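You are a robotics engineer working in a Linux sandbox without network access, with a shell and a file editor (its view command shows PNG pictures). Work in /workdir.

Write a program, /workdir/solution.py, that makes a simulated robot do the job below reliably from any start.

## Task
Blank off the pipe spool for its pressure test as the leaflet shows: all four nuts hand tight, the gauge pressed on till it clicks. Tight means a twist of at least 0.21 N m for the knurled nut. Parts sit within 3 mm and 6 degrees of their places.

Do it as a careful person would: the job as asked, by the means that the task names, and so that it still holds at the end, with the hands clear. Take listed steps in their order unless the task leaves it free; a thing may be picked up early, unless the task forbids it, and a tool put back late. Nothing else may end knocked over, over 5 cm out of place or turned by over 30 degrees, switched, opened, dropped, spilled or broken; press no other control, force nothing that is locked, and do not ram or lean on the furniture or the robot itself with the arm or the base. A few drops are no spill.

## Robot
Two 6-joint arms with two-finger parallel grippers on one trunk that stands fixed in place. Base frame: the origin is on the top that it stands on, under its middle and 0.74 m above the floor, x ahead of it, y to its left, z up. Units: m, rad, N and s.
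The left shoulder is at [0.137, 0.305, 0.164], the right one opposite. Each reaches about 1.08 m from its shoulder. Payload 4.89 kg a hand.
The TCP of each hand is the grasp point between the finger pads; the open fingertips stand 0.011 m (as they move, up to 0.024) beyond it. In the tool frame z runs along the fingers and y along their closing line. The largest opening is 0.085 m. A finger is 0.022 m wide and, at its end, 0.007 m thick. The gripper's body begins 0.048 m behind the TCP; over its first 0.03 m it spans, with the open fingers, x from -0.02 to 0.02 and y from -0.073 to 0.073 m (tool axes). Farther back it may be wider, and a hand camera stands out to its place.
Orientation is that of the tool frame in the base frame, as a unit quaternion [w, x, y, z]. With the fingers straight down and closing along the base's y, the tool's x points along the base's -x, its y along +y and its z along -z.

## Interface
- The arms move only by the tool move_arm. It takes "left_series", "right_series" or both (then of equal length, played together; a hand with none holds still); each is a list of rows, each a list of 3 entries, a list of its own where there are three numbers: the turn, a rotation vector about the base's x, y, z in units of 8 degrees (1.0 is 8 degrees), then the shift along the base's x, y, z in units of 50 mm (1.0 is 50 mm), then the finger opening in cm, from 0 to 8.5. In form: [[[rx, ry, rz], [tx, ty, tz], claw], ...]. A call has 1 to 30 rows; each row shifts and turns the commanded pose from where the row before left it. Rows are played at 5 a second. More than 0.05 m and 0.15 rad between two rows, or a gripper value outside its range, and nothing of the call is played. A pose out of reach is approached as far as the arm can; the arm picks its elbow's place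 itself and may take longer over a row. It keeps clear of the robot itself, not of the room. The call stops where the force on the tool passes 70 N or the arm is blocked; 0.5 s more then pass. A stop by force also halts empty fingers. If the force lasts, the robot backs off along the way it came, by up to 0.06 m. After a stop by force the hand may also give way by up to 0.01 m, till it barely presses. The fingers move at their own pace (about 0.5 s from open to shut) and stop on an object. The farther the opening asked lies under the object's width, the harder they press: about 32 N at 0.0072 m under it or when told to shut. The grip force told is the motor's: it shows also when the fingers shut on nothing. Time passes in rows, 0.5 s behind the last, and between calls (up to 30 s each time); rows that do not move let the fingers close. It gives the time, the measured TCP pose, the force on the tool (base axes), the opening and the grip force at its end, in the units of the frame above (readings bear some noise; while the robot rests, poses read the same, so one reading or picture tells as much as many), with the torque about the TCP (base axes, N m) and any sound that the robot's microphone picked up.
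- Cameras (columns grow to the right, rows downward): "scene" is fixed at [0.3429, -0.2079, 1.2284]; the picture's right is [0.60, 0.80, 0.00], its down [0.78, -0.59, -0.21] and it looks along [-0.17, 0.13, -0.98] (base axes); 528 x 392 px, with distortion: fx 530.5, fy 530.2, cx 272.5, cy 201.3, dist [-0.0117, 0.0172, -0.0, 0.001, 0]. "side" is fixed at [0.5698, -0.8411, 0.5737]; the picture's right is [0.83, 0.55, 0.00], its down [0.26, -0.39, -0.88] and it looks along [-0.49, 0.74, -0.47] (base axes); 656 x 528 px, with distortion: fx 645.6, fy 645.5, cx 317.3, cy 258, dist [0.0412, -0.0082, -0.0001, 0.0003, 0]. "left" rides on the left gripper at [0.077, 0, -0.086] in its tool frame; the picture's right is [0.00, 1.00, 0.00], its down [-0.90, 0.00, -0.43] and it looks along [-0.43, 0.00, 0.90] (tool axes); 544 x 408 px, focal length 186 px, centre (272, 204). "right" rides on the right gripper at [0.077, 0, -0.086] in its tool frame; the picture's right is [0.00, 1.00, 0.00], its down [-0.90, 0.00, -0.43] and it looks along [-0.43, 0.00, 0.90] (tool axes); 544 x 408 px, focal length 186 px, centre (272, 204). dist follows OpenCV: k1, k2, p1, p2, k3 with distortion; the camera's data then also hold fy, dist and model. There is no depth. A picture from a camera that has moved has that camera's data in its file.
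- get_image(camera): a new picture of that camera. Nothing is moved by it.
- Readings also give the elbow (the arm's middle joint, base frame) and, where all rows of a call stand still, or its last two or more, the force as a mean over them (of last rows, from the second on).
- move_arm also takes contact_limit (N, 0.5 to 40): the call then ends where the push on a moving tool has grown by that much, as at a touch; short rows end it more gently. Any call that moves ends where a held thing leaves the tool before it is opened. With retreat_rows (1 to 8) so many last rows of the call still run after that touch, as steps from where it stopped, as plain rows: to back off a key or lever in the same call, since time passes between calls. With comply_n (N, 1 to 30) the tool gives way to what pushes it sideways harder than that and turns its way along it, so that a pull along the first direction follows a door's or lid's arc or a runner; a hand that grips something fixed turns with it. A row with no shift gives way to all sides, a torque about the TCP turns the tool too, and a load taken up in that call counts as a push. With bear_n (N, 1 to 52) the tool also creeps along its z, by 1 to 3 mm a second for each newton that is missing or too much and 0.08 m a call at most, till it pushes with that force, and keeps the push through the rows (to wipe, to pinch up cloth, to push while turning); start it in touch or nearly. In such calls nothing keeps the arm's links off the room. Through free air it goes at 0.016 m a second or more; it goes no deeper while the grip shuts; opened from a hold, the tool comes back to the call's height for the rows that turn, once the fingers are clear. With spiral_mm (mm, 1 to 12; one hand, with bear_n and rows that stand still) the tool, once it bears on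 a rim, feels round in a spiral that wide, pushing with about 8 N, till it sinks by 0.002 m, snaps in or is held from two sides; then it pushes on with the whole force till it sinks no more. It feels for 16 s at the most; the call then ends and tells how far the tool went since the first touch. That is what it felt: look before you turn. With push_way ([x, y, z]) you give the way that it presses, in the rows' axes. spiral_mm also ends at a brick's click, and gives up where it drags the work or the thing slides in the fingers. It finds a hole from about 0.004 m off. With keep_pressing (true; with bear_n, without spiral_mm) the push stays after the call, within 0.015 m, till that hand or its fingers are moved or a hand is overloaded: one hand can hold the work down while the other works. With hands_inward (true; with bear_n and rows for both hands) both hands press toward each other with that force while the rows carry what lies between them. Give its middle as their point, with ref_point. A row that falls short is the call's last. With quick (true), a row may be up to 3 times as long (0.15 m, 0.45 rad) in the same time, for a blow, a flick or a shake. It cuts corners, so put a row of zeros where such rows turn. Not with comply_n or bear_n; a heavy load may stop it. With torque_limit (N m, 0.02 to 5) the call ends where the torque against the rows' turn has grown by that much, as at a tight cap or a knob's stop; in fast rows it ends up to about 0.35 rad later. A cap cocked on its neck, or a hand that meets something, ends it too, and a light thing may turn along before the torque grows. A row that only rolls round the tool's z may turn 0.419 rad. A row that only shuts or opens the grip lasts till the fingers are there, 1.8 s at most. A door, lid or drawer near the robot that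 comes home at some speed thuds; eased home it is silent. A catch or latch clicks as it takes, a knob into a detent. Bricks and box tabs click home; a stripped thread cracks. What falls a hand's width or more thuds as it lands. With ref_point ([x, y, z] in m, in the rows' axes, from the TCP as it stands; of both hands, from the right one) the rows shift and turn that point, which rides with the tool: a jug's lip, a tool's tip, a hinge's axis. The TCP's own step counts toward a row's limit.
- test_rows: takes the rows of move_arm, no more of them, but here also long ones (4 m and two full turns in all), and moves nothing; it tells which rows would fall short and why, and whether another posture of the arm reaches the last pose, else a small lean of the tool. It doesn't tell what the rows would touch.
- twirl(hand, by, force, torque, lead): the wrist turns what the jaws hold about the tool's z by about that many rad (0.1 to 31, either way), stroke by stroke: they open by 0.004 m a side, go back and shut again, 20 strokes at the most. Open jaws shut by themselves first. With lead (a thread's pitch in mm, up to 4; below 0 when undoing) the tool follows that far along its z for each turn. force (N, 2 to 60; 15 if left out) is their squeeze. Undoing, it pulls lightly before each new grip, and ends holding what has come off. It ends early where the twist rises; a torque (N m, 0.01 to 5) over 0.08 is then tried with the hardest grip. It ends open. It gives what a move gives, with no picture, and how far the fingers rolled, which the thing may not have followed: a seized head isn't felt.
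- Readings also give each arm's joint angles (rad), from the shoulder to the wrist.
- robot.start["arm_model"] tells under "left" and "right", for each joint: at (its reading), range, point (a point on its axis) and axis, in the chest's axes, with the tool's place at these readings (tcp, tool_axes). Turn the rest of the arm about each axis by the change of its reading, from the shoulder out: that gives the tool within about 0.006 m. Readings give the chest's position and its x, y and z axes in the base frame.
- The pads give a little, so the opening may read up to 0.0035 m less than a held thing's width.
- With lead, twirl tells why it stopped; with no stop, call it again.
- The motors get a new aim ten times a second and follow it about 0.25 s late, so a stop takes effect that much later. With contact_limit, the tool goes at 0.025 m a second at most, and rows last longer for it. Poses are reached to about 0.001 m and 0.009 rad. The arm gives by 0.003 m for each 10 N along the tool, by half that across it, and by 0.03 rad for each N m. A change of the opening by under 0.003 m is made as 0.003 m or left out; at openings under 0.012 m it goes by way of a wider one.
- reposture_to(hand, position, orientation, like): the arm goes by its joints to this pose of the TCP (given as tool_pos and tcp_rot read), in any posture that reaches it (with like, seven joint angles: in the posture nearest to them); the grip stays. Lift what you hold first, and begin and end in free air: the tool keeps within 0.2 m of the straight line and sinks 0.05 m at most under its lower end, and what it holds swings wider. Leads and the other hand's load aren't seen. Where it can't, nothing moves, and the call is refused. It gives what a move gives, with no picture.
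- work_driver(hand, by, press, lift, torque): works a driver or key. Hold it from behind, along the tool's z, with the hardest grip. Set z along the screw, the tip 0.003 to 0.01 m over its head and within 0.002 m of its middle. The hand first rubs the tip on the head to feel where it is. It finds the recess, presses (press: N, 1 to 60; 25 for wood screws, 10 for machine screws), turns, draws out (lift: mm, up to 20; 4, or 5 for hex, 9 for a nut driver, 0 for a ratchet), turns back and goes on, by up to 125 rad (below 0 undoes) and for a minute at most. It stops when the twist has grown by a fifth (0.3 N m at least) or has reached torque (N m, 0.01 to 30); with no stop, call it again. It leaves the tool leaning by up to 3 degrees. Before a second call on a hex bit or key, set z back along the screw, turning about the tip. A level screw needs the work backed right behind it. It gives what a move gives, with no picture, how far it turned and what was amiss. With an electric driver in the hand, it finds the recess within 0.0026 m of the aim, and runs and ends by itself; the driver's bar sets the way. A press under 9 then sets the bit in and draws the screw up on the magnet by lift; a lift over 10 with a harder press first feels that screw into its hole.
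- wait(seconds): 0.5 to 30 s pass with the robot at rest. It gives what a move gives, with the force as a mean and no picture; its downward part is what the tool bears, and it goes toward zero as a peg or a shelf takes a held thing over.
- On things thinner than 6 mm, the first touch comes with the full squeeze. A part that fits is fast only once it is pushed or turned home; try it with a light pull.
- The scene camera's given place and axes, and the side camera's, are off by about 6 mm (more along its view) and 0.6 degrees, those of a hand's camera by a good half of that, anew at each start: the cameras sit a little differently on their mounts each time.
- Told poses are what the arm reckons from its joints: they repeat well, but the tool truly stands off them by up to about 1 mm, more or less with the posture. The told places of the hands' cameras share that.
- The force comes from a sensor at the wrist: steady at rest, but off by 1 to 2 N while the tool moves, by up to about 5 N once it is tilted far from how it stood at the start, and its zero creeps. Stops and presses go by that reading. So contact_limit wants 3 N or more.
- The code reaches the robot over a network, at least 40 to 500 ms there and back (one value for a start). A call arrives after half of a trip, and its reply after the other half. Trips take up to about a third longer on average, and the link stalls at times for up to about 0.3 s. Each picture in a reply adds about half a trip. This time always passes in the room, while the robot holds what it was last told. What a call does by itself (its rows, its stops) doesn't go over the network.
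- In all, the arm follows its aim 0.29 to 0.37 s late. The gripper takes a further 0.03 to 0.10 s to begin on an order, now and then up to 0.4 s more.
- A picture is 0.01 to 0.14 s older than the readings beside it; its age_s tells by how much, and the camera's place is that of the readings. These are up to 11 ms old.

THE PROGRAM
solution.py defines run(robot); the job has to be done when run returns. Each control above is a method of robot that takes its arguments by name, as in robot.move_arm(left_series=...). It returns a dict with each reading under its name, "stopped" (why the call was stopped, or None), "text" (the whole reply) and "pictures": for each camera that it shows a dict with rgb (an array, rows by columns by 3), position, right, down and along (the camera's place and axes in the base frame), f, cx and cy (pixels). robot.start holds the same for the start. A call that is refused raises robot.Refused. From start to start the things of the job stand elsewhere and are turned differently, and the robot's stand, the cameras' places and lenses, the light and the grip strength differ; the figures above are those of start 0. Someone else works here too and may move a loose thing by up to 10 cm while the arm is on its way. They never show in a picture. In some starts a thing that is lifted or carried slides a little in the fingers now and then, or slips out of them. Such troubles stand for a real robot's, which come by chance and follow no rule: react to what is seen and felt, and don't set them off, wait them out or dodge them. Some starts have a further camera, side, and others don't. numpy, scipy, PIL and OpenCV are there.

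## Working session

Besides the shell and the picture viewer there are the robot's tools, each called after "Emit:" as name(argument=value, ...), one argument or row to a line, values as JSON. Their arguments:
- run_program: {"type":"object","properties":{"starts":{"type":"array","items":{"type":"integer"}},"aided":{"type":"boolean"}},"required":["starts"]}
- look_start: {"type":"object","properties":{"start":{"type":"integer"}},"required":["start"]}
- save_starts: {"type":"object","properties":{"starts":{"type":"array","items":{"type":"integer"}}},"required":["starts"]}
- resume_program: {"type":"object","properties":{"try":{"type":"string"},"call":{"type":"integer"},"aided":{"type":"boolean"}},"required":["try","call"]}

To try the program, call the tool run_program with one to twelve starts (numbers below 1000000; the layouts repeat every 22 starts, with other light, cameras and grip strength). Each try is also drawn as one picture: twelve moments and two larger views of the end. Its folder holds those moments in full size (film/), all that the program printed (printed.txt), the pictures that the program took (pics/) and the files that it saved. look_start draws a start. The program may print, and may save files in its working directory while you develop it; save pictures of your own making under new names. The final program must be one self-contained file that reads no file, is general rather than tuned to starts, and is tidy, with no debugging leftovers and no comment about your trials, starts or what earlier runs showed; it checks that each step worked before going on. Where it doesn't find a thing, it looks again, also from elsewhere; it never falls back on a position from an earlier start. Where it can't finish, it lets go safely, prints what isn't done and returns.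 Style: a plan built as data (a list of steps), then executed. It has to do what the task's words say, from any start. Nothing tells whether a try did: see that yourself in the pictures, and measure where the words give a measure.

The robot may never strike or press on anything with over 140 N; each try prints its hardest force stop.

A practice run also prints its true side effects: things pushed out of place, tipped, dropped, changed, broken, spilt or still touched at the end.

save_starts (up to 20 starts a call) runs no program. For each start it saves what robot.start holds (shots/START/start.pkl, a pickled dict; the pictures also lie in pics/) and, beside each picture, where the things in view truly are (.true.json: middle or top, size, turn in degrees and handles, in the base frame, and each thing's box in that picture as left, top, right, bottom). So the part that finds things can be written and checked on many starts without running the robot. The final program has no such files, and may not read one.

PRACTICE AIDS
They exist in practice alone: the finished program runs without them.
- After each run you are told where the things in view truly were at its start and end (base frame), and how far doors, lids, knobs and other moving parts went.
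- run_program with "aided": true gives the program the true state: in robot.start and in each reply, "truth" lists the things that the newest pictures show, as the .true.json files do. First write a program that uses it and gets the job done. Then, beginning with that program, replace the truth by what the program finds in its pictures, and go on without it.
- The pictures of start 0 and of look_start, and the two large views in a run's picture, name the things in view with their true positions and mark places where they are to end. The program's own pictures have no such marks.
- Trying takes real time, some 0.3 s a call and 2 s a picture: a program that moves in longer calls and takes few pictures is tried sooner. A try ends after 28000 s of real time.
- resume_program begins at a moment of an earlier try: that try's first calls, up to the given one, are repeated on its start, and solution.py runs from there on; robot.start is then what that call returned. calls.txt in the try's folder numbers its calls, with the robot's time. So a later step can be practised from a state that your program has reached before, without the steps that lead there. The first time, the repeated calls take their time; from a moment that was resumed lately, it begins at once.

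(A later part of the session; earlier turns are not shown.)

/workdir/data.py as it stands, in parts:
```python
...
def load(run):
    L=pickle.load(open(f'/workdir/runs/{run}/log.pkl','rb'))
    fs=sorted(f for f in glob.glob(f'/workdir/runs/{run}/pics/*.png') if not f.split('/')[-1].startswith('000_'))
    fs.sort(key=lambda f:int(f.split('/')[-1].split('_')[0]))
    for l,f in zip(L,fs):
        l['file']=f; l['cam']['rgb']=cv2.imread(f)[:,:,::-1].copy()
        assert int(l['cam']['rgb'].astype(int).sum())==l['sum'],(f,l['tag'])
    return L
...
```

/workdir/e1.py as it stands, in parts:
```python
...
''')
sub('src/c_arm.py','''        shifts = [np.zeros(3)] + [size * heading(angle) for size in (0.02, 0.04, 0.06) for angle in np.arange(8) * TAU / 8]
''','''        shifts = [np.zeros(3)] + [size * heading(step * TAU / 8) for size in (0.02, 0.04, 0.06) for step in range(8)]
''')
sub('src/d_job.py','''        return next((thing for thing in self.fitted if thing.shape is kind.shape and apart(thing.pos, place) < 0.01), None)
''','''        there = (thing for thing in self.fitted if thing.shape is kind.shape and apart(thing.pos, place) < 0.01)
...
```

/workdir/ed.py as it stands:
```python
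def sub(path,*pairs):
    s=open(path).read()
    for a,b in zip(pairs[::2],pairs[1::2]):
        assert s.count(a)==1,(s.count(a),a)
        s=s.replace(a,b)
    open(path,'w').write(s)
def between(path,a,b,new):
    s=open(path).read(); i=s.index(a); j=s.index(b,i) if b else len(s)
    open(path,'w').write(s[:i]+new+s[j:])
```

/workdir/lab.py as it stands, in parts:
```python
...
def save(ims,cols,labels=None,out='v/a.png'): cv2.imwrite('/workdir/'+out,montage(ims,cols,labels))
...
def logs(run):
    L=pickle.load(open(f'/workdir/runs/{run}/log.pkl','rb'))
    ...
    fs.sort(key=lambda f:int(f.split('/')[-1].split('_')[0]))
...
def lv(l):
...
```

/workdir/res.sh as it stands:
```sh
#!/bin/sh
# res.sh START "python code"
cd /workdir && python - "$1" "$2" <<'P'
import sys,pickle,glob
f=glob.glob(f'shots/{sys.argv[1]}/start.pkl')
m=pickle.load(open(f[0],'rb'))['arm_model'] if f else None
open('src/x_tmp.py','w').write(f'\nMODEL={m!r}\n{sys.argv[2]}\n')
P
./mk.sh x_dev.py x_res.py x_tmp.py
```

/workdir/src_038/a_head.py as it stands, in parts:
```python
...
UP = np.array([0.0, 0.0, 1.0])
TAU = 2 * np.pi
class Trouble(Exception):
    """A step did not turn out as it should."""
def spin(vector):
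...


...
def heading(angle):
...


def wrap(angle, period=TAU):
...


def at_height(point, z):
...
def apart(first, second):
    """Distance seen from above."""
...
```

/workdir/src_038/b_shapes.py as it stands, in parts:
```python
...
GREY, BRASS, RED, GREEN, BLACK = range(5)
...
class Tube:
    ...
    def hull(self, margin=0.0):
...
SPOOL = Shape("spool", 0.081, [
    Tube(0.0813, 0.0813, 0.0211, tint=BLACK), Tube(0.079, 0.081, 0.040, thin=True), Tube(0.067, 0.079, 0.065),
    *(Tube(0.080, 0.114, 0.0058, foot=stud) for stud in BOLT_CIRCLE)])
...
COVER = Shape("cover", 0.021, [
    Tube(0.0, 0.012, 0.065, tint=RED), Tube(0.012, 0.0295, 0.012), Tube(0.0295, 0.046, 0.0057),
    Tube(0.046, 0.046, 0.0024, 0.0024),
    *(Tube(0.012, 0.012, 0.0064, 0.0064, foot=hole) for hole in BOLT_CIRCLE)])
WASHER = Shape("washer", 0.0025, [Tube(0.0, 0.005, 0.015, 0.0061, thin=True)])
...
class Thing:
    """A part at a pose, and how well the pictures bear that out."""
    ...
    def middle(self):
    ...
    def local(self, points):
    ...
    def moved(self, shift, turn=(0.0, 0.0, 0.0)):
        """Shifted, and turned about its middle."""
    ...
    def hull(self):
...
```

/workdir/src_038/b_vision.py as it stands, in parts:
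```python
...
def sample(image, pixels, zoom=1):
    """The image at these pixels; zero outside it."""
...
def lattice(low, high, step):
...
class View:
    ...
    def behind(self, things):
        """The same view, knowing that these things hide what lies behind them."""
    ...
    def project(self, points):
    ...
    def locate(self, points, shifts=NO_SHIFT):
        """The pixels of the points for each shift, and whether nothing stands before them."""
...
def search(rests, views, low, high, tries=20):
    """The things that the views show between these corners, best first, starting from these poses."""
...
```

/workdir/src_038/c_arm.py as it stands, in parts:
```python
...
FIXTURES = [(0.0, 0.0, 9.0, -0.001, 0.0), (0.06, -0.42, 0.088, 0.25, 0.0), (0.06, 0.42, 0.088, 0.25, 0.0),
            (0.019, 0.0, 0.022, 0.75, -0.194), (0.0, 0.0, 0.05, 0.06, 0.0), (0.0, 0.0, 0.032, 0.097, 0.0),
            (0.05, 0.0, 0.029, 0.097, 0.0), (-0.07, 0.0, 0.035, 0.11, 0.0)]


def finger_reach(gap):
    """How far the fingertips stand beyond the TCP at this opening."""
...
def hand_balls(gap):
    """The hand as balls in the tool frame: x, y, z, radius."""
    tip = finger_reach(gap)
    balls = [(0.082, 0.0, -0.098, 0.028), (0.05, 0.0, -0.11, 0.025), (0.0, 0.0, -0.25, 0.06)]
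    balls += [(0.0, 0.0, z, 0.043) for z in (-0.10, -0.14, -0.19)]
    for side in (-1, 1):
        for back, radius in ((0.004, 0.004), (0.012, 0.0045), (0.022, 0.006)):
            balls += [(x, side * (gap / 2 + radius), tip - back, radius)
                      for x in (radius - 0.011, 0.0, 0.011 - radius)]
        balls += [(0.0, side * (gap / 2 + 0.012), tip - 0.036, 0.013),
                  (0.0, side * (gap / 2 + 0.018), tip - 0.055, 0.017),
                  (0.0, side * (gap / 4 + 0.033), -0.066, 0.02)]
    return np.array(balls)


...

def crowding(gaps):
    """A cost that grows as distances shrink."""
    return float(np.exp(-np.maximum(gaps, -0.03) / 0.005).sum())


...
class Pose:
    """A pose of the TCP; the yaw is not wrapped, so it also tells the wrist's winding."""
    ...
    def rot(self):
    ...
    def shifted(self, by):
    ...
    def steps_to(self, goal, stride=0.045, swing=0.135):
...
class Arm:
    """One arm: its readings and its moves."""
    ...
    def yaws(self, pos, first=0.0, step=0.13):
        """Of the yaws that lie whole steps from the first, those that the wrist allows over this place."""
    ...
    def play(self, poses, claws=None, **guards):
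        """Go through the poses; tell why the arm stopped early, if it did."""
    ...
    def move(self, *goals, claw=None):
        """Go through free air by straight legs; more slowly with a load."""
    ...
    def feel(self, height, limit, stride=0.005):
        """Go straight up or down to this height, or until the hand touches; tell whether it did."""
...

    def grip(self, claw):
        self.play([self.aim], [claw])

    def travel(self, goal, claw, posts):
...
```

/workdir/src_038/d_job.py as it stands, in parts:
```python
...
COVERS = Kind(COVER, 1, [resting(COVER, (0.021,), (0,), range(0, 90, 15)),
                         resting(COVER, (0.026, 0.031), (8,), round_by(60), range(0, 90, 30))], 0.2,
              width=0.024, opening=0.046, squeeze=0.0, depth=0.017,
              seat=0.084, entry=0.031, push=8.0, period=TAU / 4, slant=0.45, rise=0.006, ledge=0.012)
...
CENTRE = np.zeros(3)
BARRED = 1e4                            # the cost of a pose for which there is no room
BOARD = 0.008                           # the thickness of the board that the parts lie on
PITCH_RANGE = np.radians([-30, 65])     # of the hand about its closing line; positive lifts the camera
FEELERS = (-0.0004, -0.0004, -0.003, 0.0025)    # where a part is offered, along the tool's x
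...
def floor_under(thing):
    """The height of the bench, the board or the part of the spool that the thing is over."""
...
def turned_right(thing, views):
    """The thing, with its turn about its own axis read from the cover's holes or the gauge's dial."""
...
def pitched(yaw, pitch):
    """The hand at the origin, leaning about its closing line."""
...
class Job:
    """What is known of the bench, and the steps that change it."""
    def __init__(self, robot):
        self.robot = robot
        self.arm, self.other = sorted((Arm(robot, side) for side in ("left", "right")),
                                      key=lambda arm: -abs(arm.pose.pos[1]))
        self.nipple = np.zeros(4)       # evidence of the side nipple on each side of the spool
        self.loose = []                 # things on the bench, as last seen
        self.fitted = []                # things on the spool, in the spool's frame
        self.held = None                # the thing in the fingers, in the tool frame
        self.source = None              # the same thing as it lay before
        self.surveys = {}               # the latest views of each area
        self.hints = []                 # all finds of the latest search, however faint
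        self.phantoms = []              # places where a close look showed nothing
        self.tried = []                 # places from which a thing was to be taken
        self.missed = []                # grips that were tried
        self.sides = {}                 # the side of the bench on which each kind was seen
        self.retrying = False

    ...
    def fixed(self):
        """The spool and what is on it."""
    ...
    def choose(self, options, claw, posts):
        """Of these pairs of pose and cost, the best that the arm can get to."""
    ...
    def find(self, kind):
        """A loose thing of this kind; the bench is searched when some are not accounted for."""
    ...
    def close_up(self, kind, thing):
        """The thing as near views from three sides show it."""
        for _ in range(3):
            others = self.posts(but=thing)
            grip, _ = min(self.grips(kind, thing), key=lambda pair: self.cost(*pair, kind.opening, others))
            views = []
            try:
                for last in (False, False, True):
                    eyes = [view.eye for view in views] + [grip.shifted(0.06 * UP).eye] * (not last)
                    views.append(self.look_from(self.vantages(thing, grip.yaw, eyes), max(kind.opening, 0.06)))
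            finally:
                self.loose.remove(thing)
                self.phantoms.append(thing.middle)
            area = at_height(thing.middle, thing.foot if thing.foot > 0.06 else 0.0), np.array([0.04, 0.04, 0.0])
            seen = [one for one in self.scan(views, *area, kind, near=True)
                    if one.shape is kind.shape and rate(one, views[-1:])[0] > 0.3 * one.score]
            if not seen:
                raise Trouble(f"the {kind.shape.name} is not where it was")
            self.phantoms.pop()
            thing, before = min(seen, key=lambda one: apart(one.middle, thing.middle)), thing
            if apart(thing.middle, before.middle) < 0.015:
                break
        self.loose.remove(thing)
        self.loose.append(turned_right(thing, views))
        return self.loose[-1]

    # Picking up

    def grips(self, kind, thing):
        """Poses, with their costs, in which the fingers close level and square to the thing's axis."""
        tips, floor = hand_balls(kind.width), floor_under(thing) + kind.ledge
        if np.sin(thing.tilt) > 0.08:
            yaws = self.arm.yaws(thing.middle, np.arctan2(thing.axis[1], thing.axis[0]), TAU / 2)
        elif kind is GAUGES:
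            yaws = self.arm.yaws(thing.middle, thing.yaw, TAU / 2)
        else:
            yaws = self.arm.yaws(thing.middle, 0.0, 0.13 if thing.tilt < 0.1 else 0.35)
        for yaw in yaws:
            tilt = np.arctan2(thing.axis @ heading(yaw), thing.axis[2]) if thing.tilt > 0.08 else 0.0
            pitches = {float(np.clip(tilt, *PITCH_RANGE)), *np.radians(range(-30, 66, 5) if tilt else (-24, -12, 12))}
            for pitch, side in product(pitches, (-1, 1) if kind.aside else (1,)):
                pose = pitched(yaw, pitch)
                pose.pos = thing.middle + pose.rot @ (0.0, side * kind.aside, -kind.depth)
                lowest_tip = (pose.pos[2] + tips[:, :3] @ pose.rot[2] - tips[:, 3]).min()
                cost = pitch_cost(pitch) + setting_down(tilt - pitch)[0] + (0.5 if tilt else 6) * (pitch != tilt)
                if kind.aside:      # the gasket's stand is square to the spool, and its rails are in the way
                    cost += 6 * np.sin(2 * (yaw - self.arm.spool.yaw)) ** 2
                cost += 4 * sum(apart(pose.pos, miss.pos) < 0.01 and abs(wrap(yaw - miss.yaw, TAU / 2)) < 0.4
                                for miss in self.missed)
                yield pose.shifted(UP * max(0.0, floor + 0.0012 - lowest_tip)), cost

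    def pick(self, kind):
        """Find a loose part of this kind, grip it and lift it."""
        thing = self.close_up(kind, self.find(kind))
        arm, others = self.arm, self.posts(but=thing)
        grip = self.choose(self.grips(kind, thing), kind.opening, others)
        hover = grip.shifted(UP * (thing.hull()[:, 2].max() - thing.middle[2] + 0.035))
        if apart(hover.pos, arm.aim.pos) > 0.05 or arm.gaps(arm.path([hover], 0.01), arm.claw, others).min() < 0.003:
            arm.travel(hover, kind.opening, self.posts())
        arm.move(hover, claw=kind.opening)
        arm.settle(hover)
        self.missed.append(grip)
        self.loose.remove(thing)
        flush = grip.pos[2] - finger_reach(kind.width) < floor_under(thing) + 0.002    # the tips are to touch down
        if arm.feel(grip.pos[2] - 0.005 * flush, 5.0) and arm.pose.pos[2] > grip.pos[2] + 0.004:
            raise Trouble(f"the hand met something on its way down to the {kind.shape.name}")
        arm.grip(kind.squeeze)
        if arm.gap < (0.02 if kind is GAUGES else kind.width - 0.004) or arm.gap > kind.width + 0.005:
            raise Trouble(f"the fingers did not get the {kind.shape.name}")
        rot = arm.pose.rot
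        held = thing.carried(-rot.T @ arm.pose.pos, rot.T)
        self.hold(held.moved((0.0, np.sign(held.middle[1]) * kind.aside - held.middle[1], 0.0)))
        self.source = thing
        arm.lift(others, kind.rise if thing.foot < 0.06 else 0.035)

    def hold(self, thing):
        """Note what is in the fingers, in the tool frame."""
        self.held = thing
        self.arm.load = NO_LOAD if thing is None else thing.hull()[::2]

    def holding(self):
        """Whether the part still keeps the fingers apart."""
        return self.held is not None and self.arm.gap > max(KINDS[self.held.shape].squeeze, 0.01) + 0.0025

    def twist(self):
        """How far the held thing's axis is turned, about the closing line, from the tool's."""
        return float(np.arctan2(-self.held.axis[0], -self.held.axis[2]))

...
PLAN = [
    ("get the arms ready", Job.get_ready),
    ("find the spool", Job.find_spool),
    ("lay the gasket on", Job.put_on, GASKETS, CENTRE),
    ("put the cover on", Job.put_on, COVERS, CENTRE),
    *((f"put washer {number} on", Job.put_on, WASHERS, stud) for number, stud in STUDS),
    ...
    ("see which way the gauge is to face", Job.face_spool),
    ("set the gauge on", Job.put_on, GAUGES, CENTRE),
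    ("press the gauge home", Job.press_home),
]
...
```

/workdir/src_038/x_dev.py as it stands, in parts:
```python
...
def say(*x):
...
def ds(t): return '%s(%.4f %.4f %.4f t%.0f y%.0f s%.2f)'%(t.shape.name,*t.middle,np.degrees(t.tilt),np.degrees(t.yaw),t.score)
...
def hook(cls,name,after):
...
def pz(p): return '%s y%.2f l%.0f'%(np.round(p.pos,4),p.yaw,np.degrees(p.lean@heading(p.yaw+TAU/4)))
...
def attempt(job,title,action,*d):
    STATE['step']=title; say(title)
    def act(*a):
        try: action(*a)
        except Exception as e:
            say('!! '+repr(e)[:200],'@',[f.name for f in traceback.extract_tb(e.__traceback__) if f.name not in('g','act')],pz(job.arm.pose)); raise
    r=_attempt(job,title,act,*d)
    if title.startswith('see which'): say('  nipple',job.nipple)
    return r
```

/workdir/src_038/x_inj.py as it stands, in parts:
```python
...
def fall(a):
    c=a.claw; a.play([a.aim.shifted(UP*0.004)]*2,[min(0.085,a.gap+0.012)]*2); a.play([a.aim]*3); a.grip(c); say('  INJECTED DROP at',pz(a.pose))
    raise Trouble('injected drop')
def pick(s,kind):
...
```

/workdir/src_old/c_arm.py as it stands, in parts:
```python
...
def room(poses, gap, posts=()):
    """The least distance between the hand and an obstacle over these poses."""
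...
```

View /workdir/runs/043_start105/film.png

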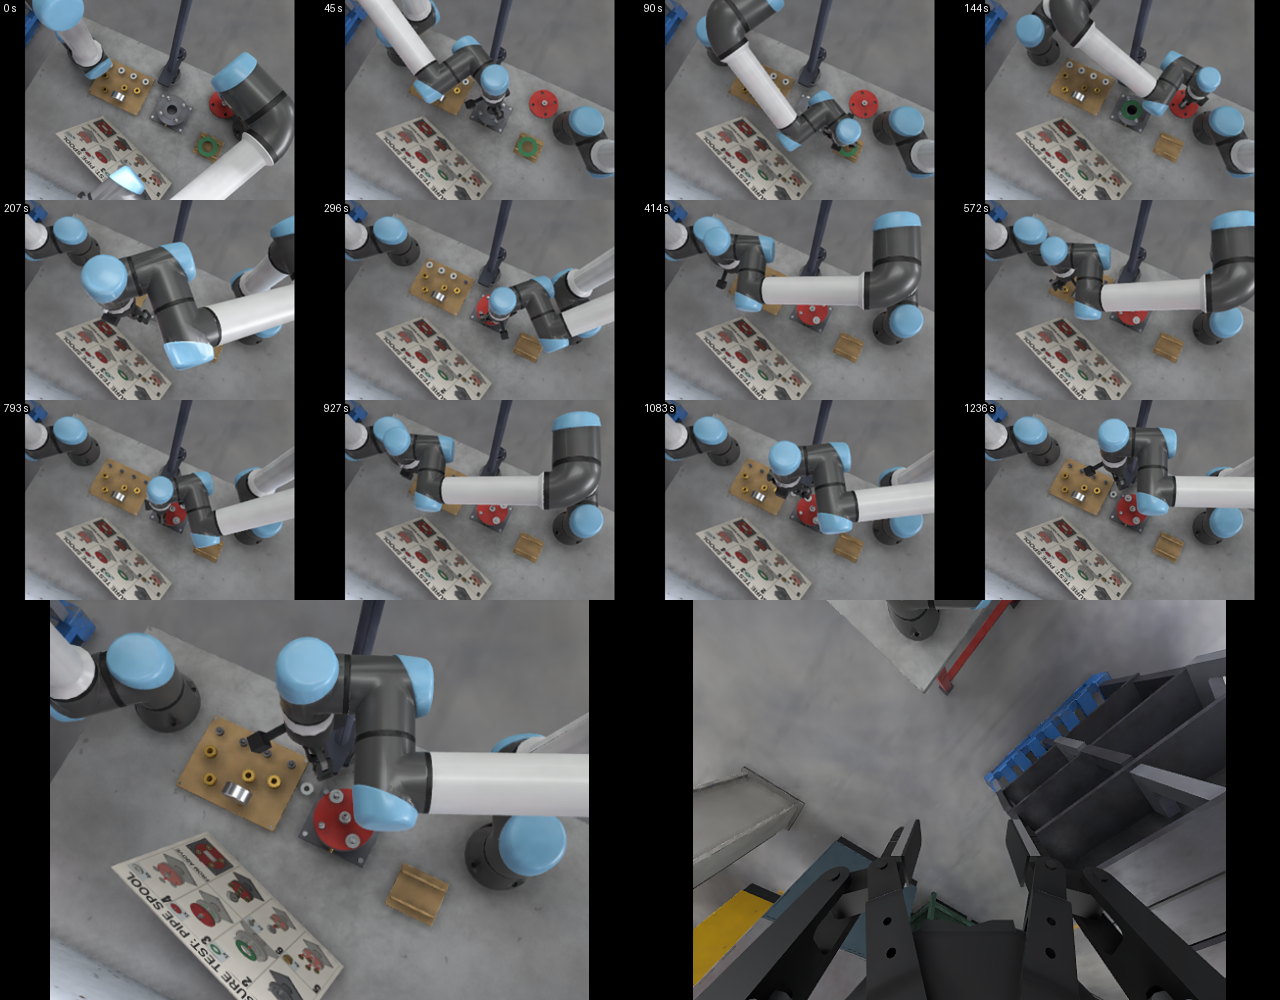

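```bash
cd /workdir && cat > e.py <<'E'
from ed import sub
sub('src/c_arm.py',"""            (0.05, 0.0, 0.029, 0.097, 0.0), (-0.07, 0.0, 0.035, 0.11, 0.0)]
""","""            (0.047, 0.0, 0.026, 0.097, 0.0), (0.063, -0.0165, 0.01, 0.097, 0.0), (0.063, 0.0165, 0.01, 0.097, 0.0),
            (-0.07, 0.0, 0.035, 0.11, 0.0)]
""",
"""                  (0.0, side * (gap / 4 + 0.033), -0.066, 0.02)]
""","""                  (0.0, side * (gap / 4 + 0.033), -0.066, 0.02),
                  (0.0, side * (0.051 + gap / 12), -0.064 - gap / 4, 0.013)]
        balls += [(x, side * (0.013 + share * (gap / 2 - 0.0055)), -0.0775 + share * (tip + 0.033), 0.007)
                  for x in (-0.013, 0.013) for share in (0.4, 0.7, 1.0)]
""",
'''def crowding(gaps):''','''def room(points, posts, height):
    """Seen from above: the distance of each point from the obstacles that stand higher than this."""
    px, py, radius, _, _ = np.array([post for post in FIXTURES + list(posts) if post[3] > height]).T
    return (np.hypot(points[:, :1] - px, points[:, 1:2] - py) - radius).min(axis=-1)


def crowding(gaps):''')
sub('src/d_job.py',
"""PITCH_RANGE =""","""KERB = 0.01                             # the height of the boards' and the spool's base plate's edges, at most
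PITCH_RANGE =""",
"""        self.hints = []                 #""","""        self.kerbs = []                 # low obstacles round the thing that was last looked at
        self.hints = []                 #""",
"""        self.loose.remove(thing)
        self.loose.append(turned_right(thing, views))
        return self.loose[-1]
""","""        self.loose.remove(thing)
        self.loose.append(turned_right(thing, views))
        self.kerbs = self.kerbs_round(thing, views)
        return self.loose[-1]

    def kerbs_round(self, thing, views):
        \"\"\"What stands a little above the bench near the thing: the boards, by their colour, and the base plate.\"\"\"
        spots = at_height(thing.middle, BOARD) + lattice((-0.1, -0.1), (0.1, 0.1), 0.004)
        coloured, seen = np.zeros((2, len(spots)))
        for view in views:
            (pixels,), (free,) = view.behind(self.fixed() + self.loose).locate(spots)
            coloured, seen = coloured + free * (sample(view.colours[GREY], pixels) < 0.3), seen + free
        plate = self.arm.spool.local(spots) @ spin(UP * self.nipple.argmax() * TAU / 4)
        raised = (coloured > 0.7 * seen) | (np.abs(plate) < (0.065, 0.08, 1.0)).all(1)
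        return [(x, y, 0.002, KERB, 0.0) for x, y, _ in spots[raised]
                if apart((x, y), thing.middle) > thing.shape.radius + 0.001]
""",
"""        tips, floor = hand_balls(kind.width), floor_under(thing) + kind.ledge
""","""        tips, floor = hand_balls(kind.width), floor_under(thing) + kind.ledge
        soles = np.array([(x, side * (gap / 2 + 0.0035), finger_reach(gap))
                          for x, side, gap in product((-0.008, 0.0, 0.008), (-1, 1), (kind.width, kind.opening))])
""",
"""                cost += 4 * sum(apart(pose.pos, miss.pos) < 0.01 and abs(wrap(yaw - miss.yaw, TAU / 2)) < 0.4
                                for miss in self.missed)
                yield pose.shifted(UP * max(0.0, floor + 0.0012 - lowest_tip)), cost
""","""                cost += 4 * sum(apart(pose.pos, miss.pos) < 0.01 and abs(wrap(yaw - miss.yaw, TAU / 2)) < 0.4
                                and np.linalg.norm(pose.lean - miss.lean) < 0.3 for miss in self.missed)
                on_kerb = floor == 0 and room(pose.pos + soles @ pose.rot.T, self.kerbs, 0.0).min() < 0.005
                cost += on_kerb * (3 if thing.middle[2] > 0.6 * KERB else BARRED)
                yield pose.shifted(UP * max(0.0, floor + on_kerb * KERB + 0.0012 - lowest_tip)), cost

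    def cramped(self, kind, thing, posts):
        \"\"\"What speaks against the best grip on the thing.\"\"\"
        grips = list(self.grips(kind, thing))
        return min(self.cost(*grip, kind.opening, posts) for grip in grips[::len(grips) // 60 * 2 + 1])

    def drag(self, kind, thing):
        \"\"\"Press on the thing with shut fingers, and draw it to where it can be gripped.\"\"\"
        def passable(way):
            gaps = room(np.linspace(top, top + way, 12), posts + self.kerbs, floor_under(thing) + 0.004)
            return gaps.min() > min(gaps[0], thing.shape.radius) - 0.003

        arm, posts = self.arm, self.posts(but=thing)
        top = at_height(thing.middle, thing.hull()[:, 2].max())
        corners = np.array([(x, y, finger_reach(0.0)) for x in (-0.011, 0.011) for y in (-0.007, 0.007)])
        leans = [np.zeros(3)] + [size * heading(step * TAU / 8) for size in (0.2, 0.45) for step in range(8)]
        ways = filter(passable, (size * heading(step * TAU / 16) for size in (0.025, 0.055) for step in range(16)))
        ends = sorted(((min(self.cramped(kind, thing.moved(way), posts), 200.0), way) for way in ways),
                      key=lambda pair: pair[0])
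        options = []
        for (cost, way), yaw, lean in product(ends[:5], arm.yaws(top, 0.0, TAU / 16), leans):
            pose = Pose(CENTRE, yaw, lean)
            ends = corners @ pose.rot.T
            pose.pos = top + kind.aside * way / np.linalg.norm(way) - ends[ends[:, 2] < ends[:, 2].min() + 0.002].mean(0)
            gaps = arm.gaps([pose.shifted(share * way) for share in (0.3, 0.65, 1.0)], 0.0, posts)
            options.append((pose, cost + 6 * np.linalg.norm(lean) + crowding(gaps) + BARRED * (gaps.min() < 0.002), way))
        pose = self.choose([option[:2] for option in options], 0.0, posts)
        way = next(way for one, _, way in options if one is pose)
        arm.travel(pose.shifted(0.02 * UP), 0.0, self.posts())
        if not arm.feel(pose.pos[2] - 0.008, 4.0) or arm.pose.pos[2] > pose.pos[2] + 0.004:
            raise Trouble(f"the fingers did not come down on the {kind.shape.name}")
        arm.slide(way)
        arm.move(arm.aim.shifted(0.03 * UP))
        self.loose.remove(thing)
        self.loose.append(thing.moved(0.6 * way))
        return self.loose[-1]
""",
"""        thing = self.close_up(kind, self.find(kind))
        arm, others = self.arm, self.posts(but=thing)
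""","""        thing = self.close_up(kind, self.find(kind))
        tries = sum(apart(thing.middle, place) < 0.01 for place in self.tried)
        if thing.hull()[:, 2].max() < 0.045 and kind is not COVERS and (
                tries % 3 == 0 or self.cramped(kind, thing, self.posts(but=thing)) > BARRED):
            thing = self.close_up(kind, self.drag(kind, thing))
        arm, others = self.arm, self.posts(but=thing)
""")
sub('src/c_arm.py','''    def grip(self, claw):''','''    def slide(self, way):
        """Bear down, and go this far across."""
        self.play([self.aim] * 5 + self.aim.steps_to(self.aim.shifted(way), 0.003),
                  bear_n=6.0, push_way=[0, 0, -1], contact_limit=15.0)
        self.aim = self.pose

    def grip(self, claw):''')
E
python e.py; cat >> src/x_dev.py <<'E'
hook(Arm,'slide',lambda s,r,dt,w:say('  slide',w,pz(s.pose),s.pose.lean,s.force,s.text[:80].replace('\n',' ')))
hook(Job,'drag',lambda s,r,dt,*a:say('  dragged %.1fs'%dt,ds(r)))
E
./res.sh 105 "FITTED=fit_list(3,0); only('put washer 4 on'); ATTEMPTS=3"
```

```text
1708 ../solution.py
```

Emit:
resume_program(
  try="runs/039_start105",
  call=703,
  aided=true,
)

```text
start 105: the program ran to its end; ended at 1342 s after 177 calls; force stops 0; side effects: none; picture: runs/044_start105/film.png
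truly, at the start (base frame, m): fibre gasket middle [0.217, 0.284, 0.018], turned -86.0 degrees; test cover middle [0.009, 0.273, 0.023], turned -103.0 degrees; thick washer middle [0.073, -0.087, 0.021], turned -90.0 degrees; thick washer middle [0.073, -0.149, 0.021], turned -90.0 degrees; thick washer middle [0.073, -0.211, 0.021], turned -90.0 degrees; thick washer middle [0.073, -0.273, 0.021], turned -90.0 degrees; knurled nut middle [0.129, -0.102, 0.02], turned -99.0 degrees; knurled nut middle [0.142, -0.159, 0.02], turned -92.0 degrees; knurled nut middle [0.187, -0.234, 0.02], turned -106.0 degrees; knurled nut middle [0.129, -0.265, 0.02], turned -63.0 degrees; pressure gauge middle [0.199, -0.15, 0.059], turned -90.0 degrees; leaflet middle [0.449, -0.018, 0.133], turned -108.0 degrees
truly, at the end (base frame, m): test cover middle [0.151, 0.081, 0.107], turned -90.0 degrees; thick washer middle [0.186, 0.116, 0.099], turned -8.0 degrees; thick washer middle [0.185, 0.045, 0.099], turned 94.0 degrees; thick washer middle [0.115, 0.045, 0.099], turned -179.0 degrees; thick washer middle [0.115, 0.116, 0.099], turned -8.0 degrees; knurled nut middle [0.129, -0.102, 0.02], turned -99.0 degrees; knurled nut middle [0.142, -0.159, 0.02], turned -92.0 degrees; knurled nut middle [0.187, -0.234, 0.02], turned -106.0 degrees; knurled nut middle [0.129, -0.265, 0.02], turned -63.0 degrees; pressure gauge middle [0.199, -0.15, 0.059], turned -90.0 degrees; leaflet middle [0.449, -0.018, 0.133], turned -108.0 degrees
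put washer 4 on: the hand met something on its way down to the washer
put washer 4 on: the hand met something on its way down to the washer
Done.
```

```bash
cd /workdir && cut -c1-250 runs/$(ls runs | tail -1)/say.txt
```

```text
1076/   0 up
1077/   1   grip 0.085 0.0853
1079/   2 find the spool
1106/  25   calib [-0.9087 -3.3323  1.0353 -1.3071 -3.4307 -6.1056] spool(0.1508 0.0809 0.0960 t0 y-1 s0.36)
1106/  25 put washer 4 on
1124/  42   scan #7 4.2s gauge(0.1989 -0.1500 0.0785 t0 y0 s0.25) nut(0.1871 -0.2343 0.0250 t0 y0 s0.38) nut(0.1288 -0.1023 0.0250 t0 y0 s0.34) nut(0.1422 -0.1595 0.0250 t0 y-0 s0.30) nut(0.1293 -0.2648 0.0250 t0 y0 s0.28) washer(0.0987 -0.0317 0.002
1146/  60   scan #10 1.5s washer(0.0993 -0.0316 0.0025 t0 y0 s0.67)
1146/  60   close washer(0.0993 -0.0316 0.0025 t0 y0 s0.67) 
1156/  67   feel 0.026 True [ 0.1017 -0.0355  0.0318] y-0.91 l12 [0.7 0.8 1.1]
1156/  67 !! Trouble('the hand met something on its way down to the washer') @ ['put_on', 'fetch', 'pick'] [ 0.1017 -0.0355  0.0318] y-0.91 l12
1156/  67 get clear
1158/  68   grip 0.0501 0.05
1159/  70 put washer 4 on
1168/  78   shows #12 False washer(0.1884 0.0449 0.0984 t0 y-1 s0.02) 
1180/  91   scan #14 4.1s gauge(0.1988 -0.1497 0.0785 t0 y-0 s0.27) nut(0.1872 -0.2343 0.0250 t0 y0 s0.42) nut(0.1289 -0.1022 0.0250 t0 y0 s0.34) nut(0.1293 -0.2646 0.0250 t0 y0 s0.34) nut(0.1422 -0.1596 0.0250 t0 y0 s0.32) washer(0.0986 -0.0316 0.00
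1202/ 108   scan #17 1.6s washer(0.0993 -0.0317 0.0026 t0 y0 s0.74)
1202/ 108   close washer(0.0993 -0.0317 0.0026 t0 y0 s0.74) 
1212/ 114   feel 0.026 True [ 0.1016 -0.0356  0.0319] y-0.91 l12 [0.7 0.8 1.3]
1212/ 114 !! Trouble('the hand met something on its way down to the washer') @ ['put_on', 'fetch', 'pick'] [ 0.1016 -0.0356  0.0319] y-0.91 l12
1212/ 114 get clear
1214/ 115   grip 0.0501 0.05
1215/ 116 put washer 4 on
1224/ 124   shows #19 False washer(0.1875 0.0449 0.0985 t0 y-1 s0.03) 
1236/ 137   scan #21 4.3s gauge(0.1988 -0.1499 0.0785 t0 y0 s0.28) nut(0.1869 -0.2342 0.0250 t0 y0 s0.39) nut(0.1289 -0.1022 0.0250 t0 y0 s0.33) nut(0.1419 -0.1596 0.0250 t0 y0 s0.32) nut(0.1293 -0.2648 0.0250 t0 y0 s0.29) washer(0.0986 -0.0318 0.002
1258/ 154   scan #24 1.5s washer(0.0994 -0.0317 0.0025 t0 y0 s0.72)
1258/ 154   close washer(0.0994 -0.0317 0.0025 t0 y0 s0.72) 
1269/ 164   feel 0.0244 True [ 0.1025 -0.0309  0.0309] y-1.18 l24 [0.9 0.6 1.5]
1274/ 172   slide [0.055 0.    0.   ] [ 0.1566 -0.0316  0.0305] y-1.18 l24 [ 0.4487  0.0038 -0.    ] [-1.6  0.7  7.6] clock: 1274.5 left_tool_pos: [0.1566, -0.0316, 0.0305] left_tcp_rot: [-0.125, 0.
1276/ 173   dragged 2.4s washer(0.1324 -0.0317 0.0025 t0 y0 s0.72)
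1293/ 191   scan #27 1.7s washer(0.1524 -0.0320 0.0026 t0 y-0 s0.70)
1313/ 211   scan #30 1.5s washer(0.1525 -0.0320 0.0027 t0 y-0 s0.70)
1313/ 211   close washer(0.1525 -0.0320 0.0027 t0 y-0 s0.70) 
1320/ 217   feel 0.02 True [ 0.1524 -0.032   0.0224] y1.17 l-0 [0.5 1.6 1.6]
1322/ 219   grip 0.022 0.0295
1327/ 228   held #31 [-0.  -0.2 20.8] tw 0 s0.45 err [0.4 0.1 0.4] true tilt 180 yaw 94.0
1332/ 238   feel 0.1078 True [0.1857 0.0452 0.1194] y1.82 l0 [0.2 1.5 1.1]
1333/ 242   grip 0.042 0.0418
1338/ 245   shows #32 True washer(0.1859 0.0441 0.1005 t0 y-1 s0.43) err [0.7 0.1 0. ] true tilt 180 yaw 94.0
1338/ 245 stand clear
1339/ 246   grip 0.0688 0.0688
```

```bash
cd /workdir && cat > t.py <<'E'
from lab import *
L=logs('044_start105')
s=pickle.load(open('shots/105/start.pkl','rb'))
class R: start=s
j=Job(R); j.arm=Arm(R,'left'); j.arm.spool=Thing(SPOOL,*L[10]['spool']); j.nipple=np.array([1.,0,0,0])
j.fitted=[Thing(COVER,UP*.084)]
th=Thing(WASHER,np.array([0.0993,-0.0316,0])); j.loose=[th]
vs=[lv(L[i]) for i in (8,9,10)]
K=j.kerbs_round(th,vs); print(len(K))
ims=[]
p=pitched(-0.91,np.radians(12)); p.pos=np.array([0.1017,-0.0355,0.026])
for v in vs:
    z=4; im=cv2.resize(v.l['cam']['rgb'][:,:,::-1],None,fx=z,fy=z,interpolation=cv2.INTER_CUBIC)
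    for u in v.project(np.array([(k[0],k[1],0.008) for k in K])): cv2.circle(im,tuple(int((a+.5)*z) for a in u),2,(0,255,0),-1)
    soles=np.array([(x, side * (gap / 2 + 0.0035), finger_reach(gap)) for x, side, gap in product((-0.008, 0.0, 0.008), (-1, 1), (0.0295, 0.042))])
    for u in v.project(p.pos+soles@p.rot.T): cv2.circle(im,tuple(int((a+.5)*z) for a in u),3,(0,0,255),-1)
    c=v.project(th.middle); ims.append(cv2.getRectSubPix(im,(480,480),tuple(float(a*z) for a in c)))
save(ims,3)
E
python t.py
```

```text
1214
```

View /workdir/v/a.png

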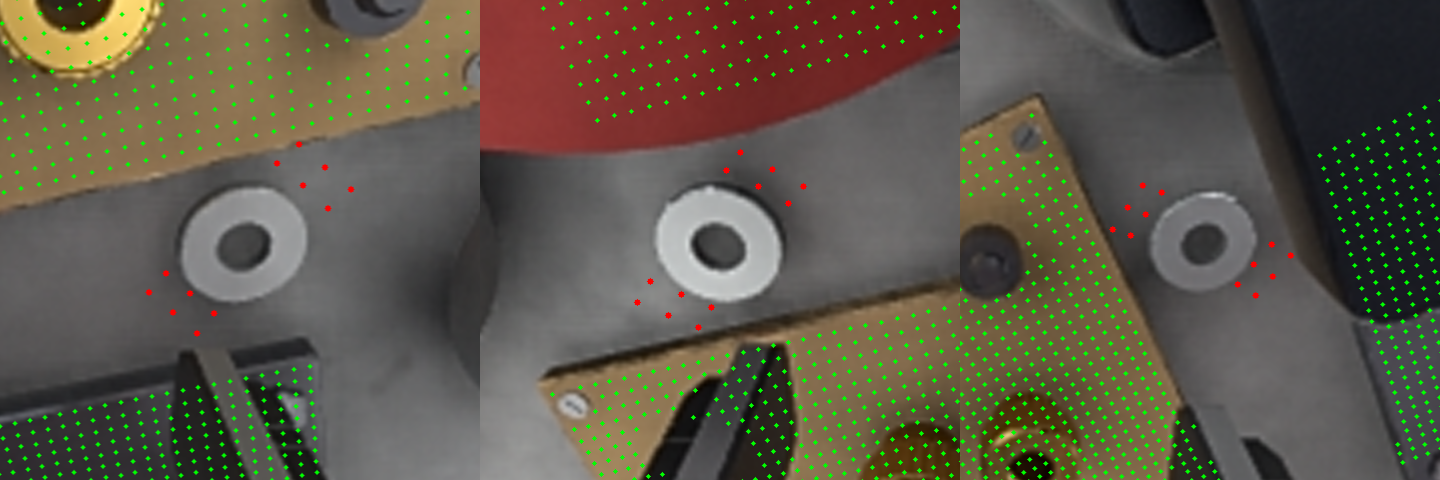

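```bash
cd /workdir && cat > e.py <<'E'
from ed import sub,between
sub('src/c_arm.py','''def room(points, posts, height):
    """Seen from above: the distance of each point from the obstacles that stand higher than this."""
    px, py, radius, _, _ = np.array([post for post in FIXTURES + list(posts) if post[3] > height]).T
    return (np.hypot(points[:, :1] - px, points[:, 1:2] - py) - radius).min(axis=-1)
''','''def room(points, discs):
    """Seen from above: the distance of each point from the nearest of these discs (x, y, radius)."""
    return (np.hypot(points[:, :1] - discs[:, 0], points[:, 1:2] - discs[:, 1]) - discs[:, 2]).min(1, initial=1.0)
''')
sub('src/d_job.py',
"""        self.kerbs = []                 # low obstacles round the thing that was last looked at
""","""        self.kerbs = np.zeros((0, 3))   # low obstacles round the thing that was last looked at, as discs
""",
"lattice((-0.1, -0.1), (0.1, 0.1), 0.004)","lattice((-0.09, -0.09), (0.09, 0.09), 0.0025)",
"""        return [(x, y, 0.002, KERB, 0.0) for x, y, _ in spots[raised]
                if apart((x, y), thing.middle) > thing.shape.radius + 0.001]
""","""        beside = np.hypot(*(spots - thing.middle).T[:2]) > thing.shape.radius + 0.001
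        return spots[raised & beside & (floor_under(thing) == 0)] * (1, 1, 0) + (0, 0, 0.002)
""",
"""        soles = np.array([(x, side * (gap / 2 + 0.0035), finger_reach(gap))
                          for x, side, gap in product((-0.008, 0.0, 0.008), (-1, 1), (kind.width, kind.opening))])
""","""        soles = np.array([(x, side * y, finger_reach(kind.width) - back) for x, side, y, back in product(
            (-0.011, 0.0, 0.011), (-1, 1), (kind.width / 2, kind.opening / 2 + 0.007), (0.0, 0.008))])
""",
"on_kerb = floor == 0 and room(pose.pos + soles @ pose.rot.T, self.kerbs, 0.0).min() < 0.005",
"on_kerb = floor == 0 and room(pose.pos + soles @ pose.rot.T, self.kerbs).min() < 0.0015")
between('src/d_job.py','    def drag(self','    def pick(self','''    def ways_out(self, kind, thing, posts):
        """Shifts by which the thing can slide over the bench, with what speaks against a grip after each."""
        taller = [post[:3] for post in FIXTURES + posts if post[3] > floor_under(thing) + 0.004]
        for size, step in product((0.025, 0.055), range(16)):
            way = size * heading(step * TAU / 16)
            gaps = room(np.linspace(thing.middle, thing.middle + way, 12), np.vstack([taller, self.kerbs]))
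            if gaps.min() > min(gaps[0], thing.shape.radius) - 0.003:
                yield way, min(self.cramped(kind, thing.moved(way), posts), 200.0)

    def drag(self, kind, thing):
        """Press on the thing with shut fingers, and draw it to where it can be gripped."""
        arm, posts = self.arm, self.posts(but=thing)
        top = at_height(thing.middle, thing.hull()[:, 2].max())
        corners = np.array([(x, y, finger_reach(0.0)) for x in (-0.011, 0.011) for y in (-0.007, 0.007)])
        leans = [np.zeros(3)] + [size * heading(step * TAU / 8) for size in (0.2, 0.45) for step in range(8)]
        ways = sorted(self.ways_out(kind, thing, posts), key=lambda pair: pair[1])[:5]
        options = []
        for (way, cost), yaw, lean in product(ways, arm.yaws(top, 0.0, TAU / 16), leans):
            pose = Pose(CENTRE, yaw, lean)
            tips = corners @ pose.rot.T
            lowest = tips[tips[:, 2] < tips[:, 2].min() + 0.002].mean(0)
            pose.pos = top + kind.aside * way / np.linalg.norm(way) - lowest
            gaps = arm.gaps([pose.shifted(share * way) for share in (0.3, 0.65, 1.0)], 0.0, posts)
            cost += 6 * np.linalg.norm(lean) + crowding(gaps) + BARRED * (gaps.min() < 0.002)
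            options.append((pose, cost, way))
        pose = self.choose([option[:2] for option in options], 0.0, posts)
        way = next(way for one, _, way in options if one is pose)
        arm.travel(pose.shifted(0.02 * UP), 0.0, self.posts())
        if not arm.feel(pose.pos[2] - 0.008, 4.0) or arm.pose.pos[2] > pose.pos[2] + 0.004:
            raise Trouble(f"the fingers did not come down on the {kind.shape.name}")
        arm.slide(way)
        arm.move(arm.aim.shifted(0.03 * UP))
        self.loose.remove(thing)
        self.loose.append(thing.moved(at_height(arm.pose.pos - pose.pos, 0.0)))
        return self.loose[-1]

''')
E
python e.py; ./res.sh 100 "FITTED=fit_list(4,3); only('put nut 4 on'); ATTEMPTS=4"
```

```text
1712 ../solution.py
```

Emit:
resume_program(
  try="runs/039_start100",
  call=643,
  aided=true,
)

```text
start 100: the program ran to its end; ended at 1405 s after 126 calls; force stops 0; side effects: none; picture: runs/045_start100/film.png
truly, at the start (base frame, m): fibre gasket middle [0.22, 0.286, 0.018], turned -89.0 degrees; test cover middle [0.016, 0.265, 0.023], turned -125.0 degrees; thick washer middle [0.073, -0.087, 0.021], turned -90.0 degrees; thick washer middle [0.073, -0.149, 0.021], turned -90.0 degrees; thick washer middle [0.073, -0.211, 0.021], turned -90.0 degrees; thick washer middle [0.073, -0.273, 0.021], turned -90.0 degrees; knurled nut middle [0.12, -0.087, 0.02], turned -88.0 degrees; knurled nut middle [0.125, -0.145, 0.02], turned -104.0 degrees; knurled nut middle [0.152, -0.2, 0.02], turned -75.0 degrees; knurled nut middle [0.192, -0.256, 0.02], turned -83.0 degrees; pressure gauge middle [0.199, -0.15, 0.059], turned -90.0 degrees; leaflet middle [0.475, 0.161, 0.133], turned -106.0 degrees
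truly, at the end (base frame, m): test cover middle [0.15, 0.081, 0.107], turned -90.0 degrees; thick washer middle [0.186, 0.116, 0.098], turned -23.0 degrees; thick washer middle [0.115, 0.045, 0.098], turned 90.0 degrees; thick washer middle [0.115, 0.116, 0.098], turned 174.0 degrees; thick washer middle [0.185, 0.045, 0.098], turned 129.0 degrees; knurled nut middle [0.185, 0.115, 0.113], turned -134.0 degrees; knurled nut middle [0.185, 0.045, 0.123], turned -104.0 degrees; knurled nut middle [0.115, 0.045, 0.113], turned -50.0 degrees; knurled nut middle [0.115, 0.115, 0.113], turned 91.0 degrees; pressure gauge middle [0.199, -0.15, 0.059], turned -90.0 degrees; leaflet middle [0.475, 0.161, 0.133], turned -106.0 degrees
Done.
```

```bash
cd /workdir && cut -c1-200 runs/$(ls runs | tail -1)/say.txt
```

```text
1180/   0 up
1182/   1   grip 0.085 0.0852
1183/   2 find the spool
1212/  21   calib [-1.7575  3.7783 -1.6507 -5.6435 -3.2172  3.323 ] spool(0.1502 0.0813 0.0960 t0 y0 s0.22)
1212/  21 put nut 4 on
1229/  65   scan #7 32.8s gauge(0.1997 -0.1493 0.0784 t0 y-0 s0.23) nut(0.1833 -0.1955 0.0231 t64 y36 s0.25) peg(0.0735 -0.0857 0.0160 t0 y-0 s0.46) peg(0.0731 -0.2098 0.0160 t0 y-0 s0.44) peg(0.0731 
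1275/  92   scan #10 2.8s nut(0.1833 -0.1956 0.0250 t63 y25 s0.21)
1275/  92   close nut(0.1833 -0.1956 0.0250 t63 y25 s0.21) err [-0.3  0.7  0.8] true tilt 64 yaw -42.0
1287/ 100   feel 0.0386 False [ 0.178  -0.1993  0.0391] y-2.50 l25 [-0.2 -0.3  0. ]
1289/ 101   grip 0.022 0.0296
1301/ 115   feel 0.0123 True [ 0.1804 -0.2794  0.0386] y-1.01 l-2 [ 0.5 -0.3 -0.7]
1303/ 116   grip 0.041 0.0411
1320/ 131   scan #13 2.2s nut(0.1812 -0.2810 0.0229 t90 y117 s0.14)
1320/ 131   close nut(0.1812 -0.2810 0.0229 t90 y117 s0.14) err [ 0.7 -0.3 -0.1] true tilt 90 yaw 33.0
1334/ 138   feel 0.0359 False [ 0.1772 -0.2743  0.036 ] y-1.03 l-30 [-0.2 -0.5  1.3]
1336/ 140   grip 0.022 0.0292
1348/ 151   feel 0.0069 True [ 0.1871 -0.2747  0.0327] y-3.50 l60 [0.2 0.  1.7]
1350/ 152   grip 0.041 0.0411
1374/ 167   scan #16 2.2s nut(0.2000 -0.2792 0.0249 t0 y-0 s0.32)
1374/ 167   close nut(0.2000 -0.2792 0.0249 t0 y-0 s0.32) err [-0.   0.8 -0.1] true tilt 0 yaw -97.0
1382/ 172   feel 0.0399 False [ 0.2005 -0.2792  0.0394] y-3.51 l-0 [ 0.3  0.  -0.2]
1384/ 173   grip 0.022 0.0287
1390/ 181   held #17 [-0.3 -0.  14.5] tw 0 s0.26 err [ 0.2 -0.4 -0.6] true tilt 0 yaw -104.0
1394/ 184   feel 0.1311 True [0.1854 0.0446 0.1428] y-3.63 l-0 [ 0.3 -0.4  0.8]
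1395/ 185   feel 0.1468 True [0.1854 0.0446 0.1428] y-3.64 l-0 [ 0.3 -0.1  0.2]
1396/ 186   grip 0.041 0.0411
1401/ 189   shows #18 True nut(0.1857 0.0448 0.1291 t0 y0 s0.17) err [0.7 1.1 0.6] true tilt 0 yaw -104.0
1401/ 189 stand clear
1402/ 190   grip 0.0684 0.0683
```

```bash
cd /workdir && python - <<'E'
import glob,re
for f in sorted(glob.glob('runs/0[2-3]*/say.txt')):
    last=None
    for l in open(f):
        if '  close ' in l: last=re.search(r'close (\w+)\((\S+) (\S+) (\S+)',l).groups()
        if 'left the tool' in l or 'left the fingers' in l:
            m=re.search(r"@ \[(.*?)\] \[(.*?)\]",l)
            print(f[5:17],last,m[1].split(',')[-2:],m[2])
E
```

```text
020_start0/s ('gasket', '0.0356', '-0.2909', '0.0176') [" 'seat'", " 'move'"]  0.1339 -0.0682  0.1619
020_start10/ ('gasket', '0.2146', '0.2849', '0.0175') [" 'lift'", " 'move'"] 0.214  0.251  0.1203
020_start10/ ('washer', '0.0729', '-0.1488', '0.0205') [" 'travel'", " 'move'"]  0.0785 -0.1243  0.2397
022_start0/s ('washer', '0.2392', '0.0194', '0.0026') [" 'lift'", " 'move'"] 0.2391 0.0196 0.1698
022_start17/ ('gauge', '0.1987', '-0.1503', '0.0806') [" 'lift'", " 'move'"]  0.1985 -0.15    0.1642
027_start10/ ('gasket', '0.2600', '-0.0226', '0.0015') [" 'lift'", " 'move'"]  0.2265 -0.0217  0.0582
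027_start10/ ('gasket', '0.2583', '-0.0219', '0.0016') [" 'lift'", " 'move'"]  0.2582 -0.0544  0.1705
027_start10/ ('gasket', '0.2710', '0.0948', '0.0016') [" 'lift'", " 'move'"] 0.2658 0.0614 0.1076
027_start10/ ('gasket', '0.2699', '0.1029', '0.0015') [" 'lift'", " 'move'"] 0.2661 0.1364 0.1699
027_start10/ ('washer', '0.0727', '-0.0866', '0.0206') [" 'lift'", " 'move'"]  0.0722 -0.0863  0.1707
027_start10/ ('nut', '0.1374', '-0.1544', '0.0249') [" 'lift'", " 'move'"]  0.1373 -0.1541  0.1239
027_start4/s ('gasket', '0.2152', '-0.2238', '0.0014') [" 'lift'", " 'move'"]  0.1816 -0.2234  0.0582
027_start4/s ('gasket', '0.2123', '-0.2251', '0.0015') [" 'lift'", " 'move'"]  0.212  -0.1919  0.1412
033_start46/ ('washer', '0.1867', '0.2170', '0.0106') [" 'lift'", " 'move'"] 0.1871 0.2174 0.1312
033_start46/ ('nut', '0.1472', '0.1012', '0.0249') [" 'lift'", " 'move'"] 0.1611 0.0869 0.1336
033_start46/ ('nut', '0.1400', '0.2396', '0.0231') [" 'lift'", " 'move'"] 0.1417 0.2415 0.1692
033_start55/ ('washer', '0.0725', '-0.2728', '0.0206') [" 'travel'", " 'move'"]  0.1045 -0.1681  0.1699
034_start7/s ('gasket', '0.0348', '-0.2972', '0.0179') [" 'lift'", " 'move'"]  0.001  -0.2526  0.148 
034_start7/s ('gauge', '0.0514', '0.1502', '0.0786') [" 'lift'", " 'move'"] 0.051  0.1502 0.1632
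035_start51/ ('gasket', '0.0346', '-0.2963', '0.0179') [" 'travel'", " 'move'"]  0.0395 -0.1529  0.2049
036_start57/ ('nut', '0.1300', '-0.0894', '0.0250') [" 'lift'", " 'move'"]  0.1302 -0.0895  0.1704
036_start59/ ('nut', '0.1319', '-0.2635', '0.0249') [" 'lift'", " 'move'"]  0.1318 -0.2634  0.1692
036_start65/ ('washer', '0.0724', '-0.0874', '0.0206') [" 'lift'", " 'move'"]  0.0726 -0.0876  0.1697
036_start73/ ('gasket', '0.0350', '-0.2972', '0.0179') [" 'lift'", " 'move'"]  0.0014 -0.2527  0.1325
036_start73/ ('nut', '0.1069', '0.1030', '0.0249') [" 'lift'", " 'move'"] 0.1065 0.1024 0.129 
```

```bash
cd /workdir && cat > src/x_many.py <<'E'

RNG=np.random.default_rng()
DROPS={'gasket':0,'cover':0,'washer':4,'nut':4,'gauge':0}
HOMES=[]
_lift=Arm.lift; _pick=Job.pick; _survey=Job.survey
def fall(a):
    c=a.claw; a.play([a.aim.shifted(UP*0.004)]*2,[min(0.085,a.gap+0.012)]*2); a.play([a.aim]*3); a.grip(c); say('  INJECTED DROP at',pz(a.pose))
    raise Trouble('injected drop')
def survey(s,side,*a,**k):
    new=side not in s.surveys; _survey(s,side,*a,**k)
    if new and side: HOMES.extend(t.middle for t in s.loose if t.middle[1]*side>0)
Job.survey=survey
def pick(s,kind):
    n=kind.shape.name
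    def lift(a,posts,rise):
        home=[i for i,h in enumerate(HOMES) if np.linalg.norm(h-s.source.middle)<0.004]
        go=DROPS[n]>0 and bool(home); when=RNG.random()
        if go:
            DROPS[n]-=1
            for i in home[::-1]: HOMES.pop(i)
        if go and when<0.35:
            a.move(a.aim.shifted(UP*RNG.uniform(0.03,0.11))); fall(a)
        _lift(a,posts,rise)
        if go:
            to=at_height(a.spool.pos,a.aim.pos[2]); f=max(0,RNG.uniform(-0.2,0.7))
            if f: a.travel(replace(a.aim,pos=a.aim.pos+f*(to-a.aim.pos)),a.claw,posts)
            fall(a)
    Arm.lift=lift
    _pick(s,kind)
Job.pick=pick
PLAN[:]=[p for p in PLAN if not p[0].startswith(('tighten','run nut','see which','set the gauge','press the'))]
_attempt2=attempt
def run(robot):
    job=Job(robot); skip=None
    for step in PLAN:
        if len(step)>2 and step[2] is skip: continue
        failures=0; tries=0
        while failures<7:
            job.retrying=tries>0; before=sum(DROPS.values()); tries+=1
            if attempt(job,*step): break
            failures+=before==sum(DROPS.values())
            attempt(job,'get clear',Job.recover)
        else:
            print('FAILED',step[0]); skip=step[2] if len(step)>2 else None
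    attempt(job,'stand clear',Job.stand_clear)
_print=print
def print(*a):
    if 'injected' not in a[0]: _print(a[0][:110],*a[1:])
E
./mk.sh x_dev.py x_many.py
```

```text
1742 ../solution.py
```

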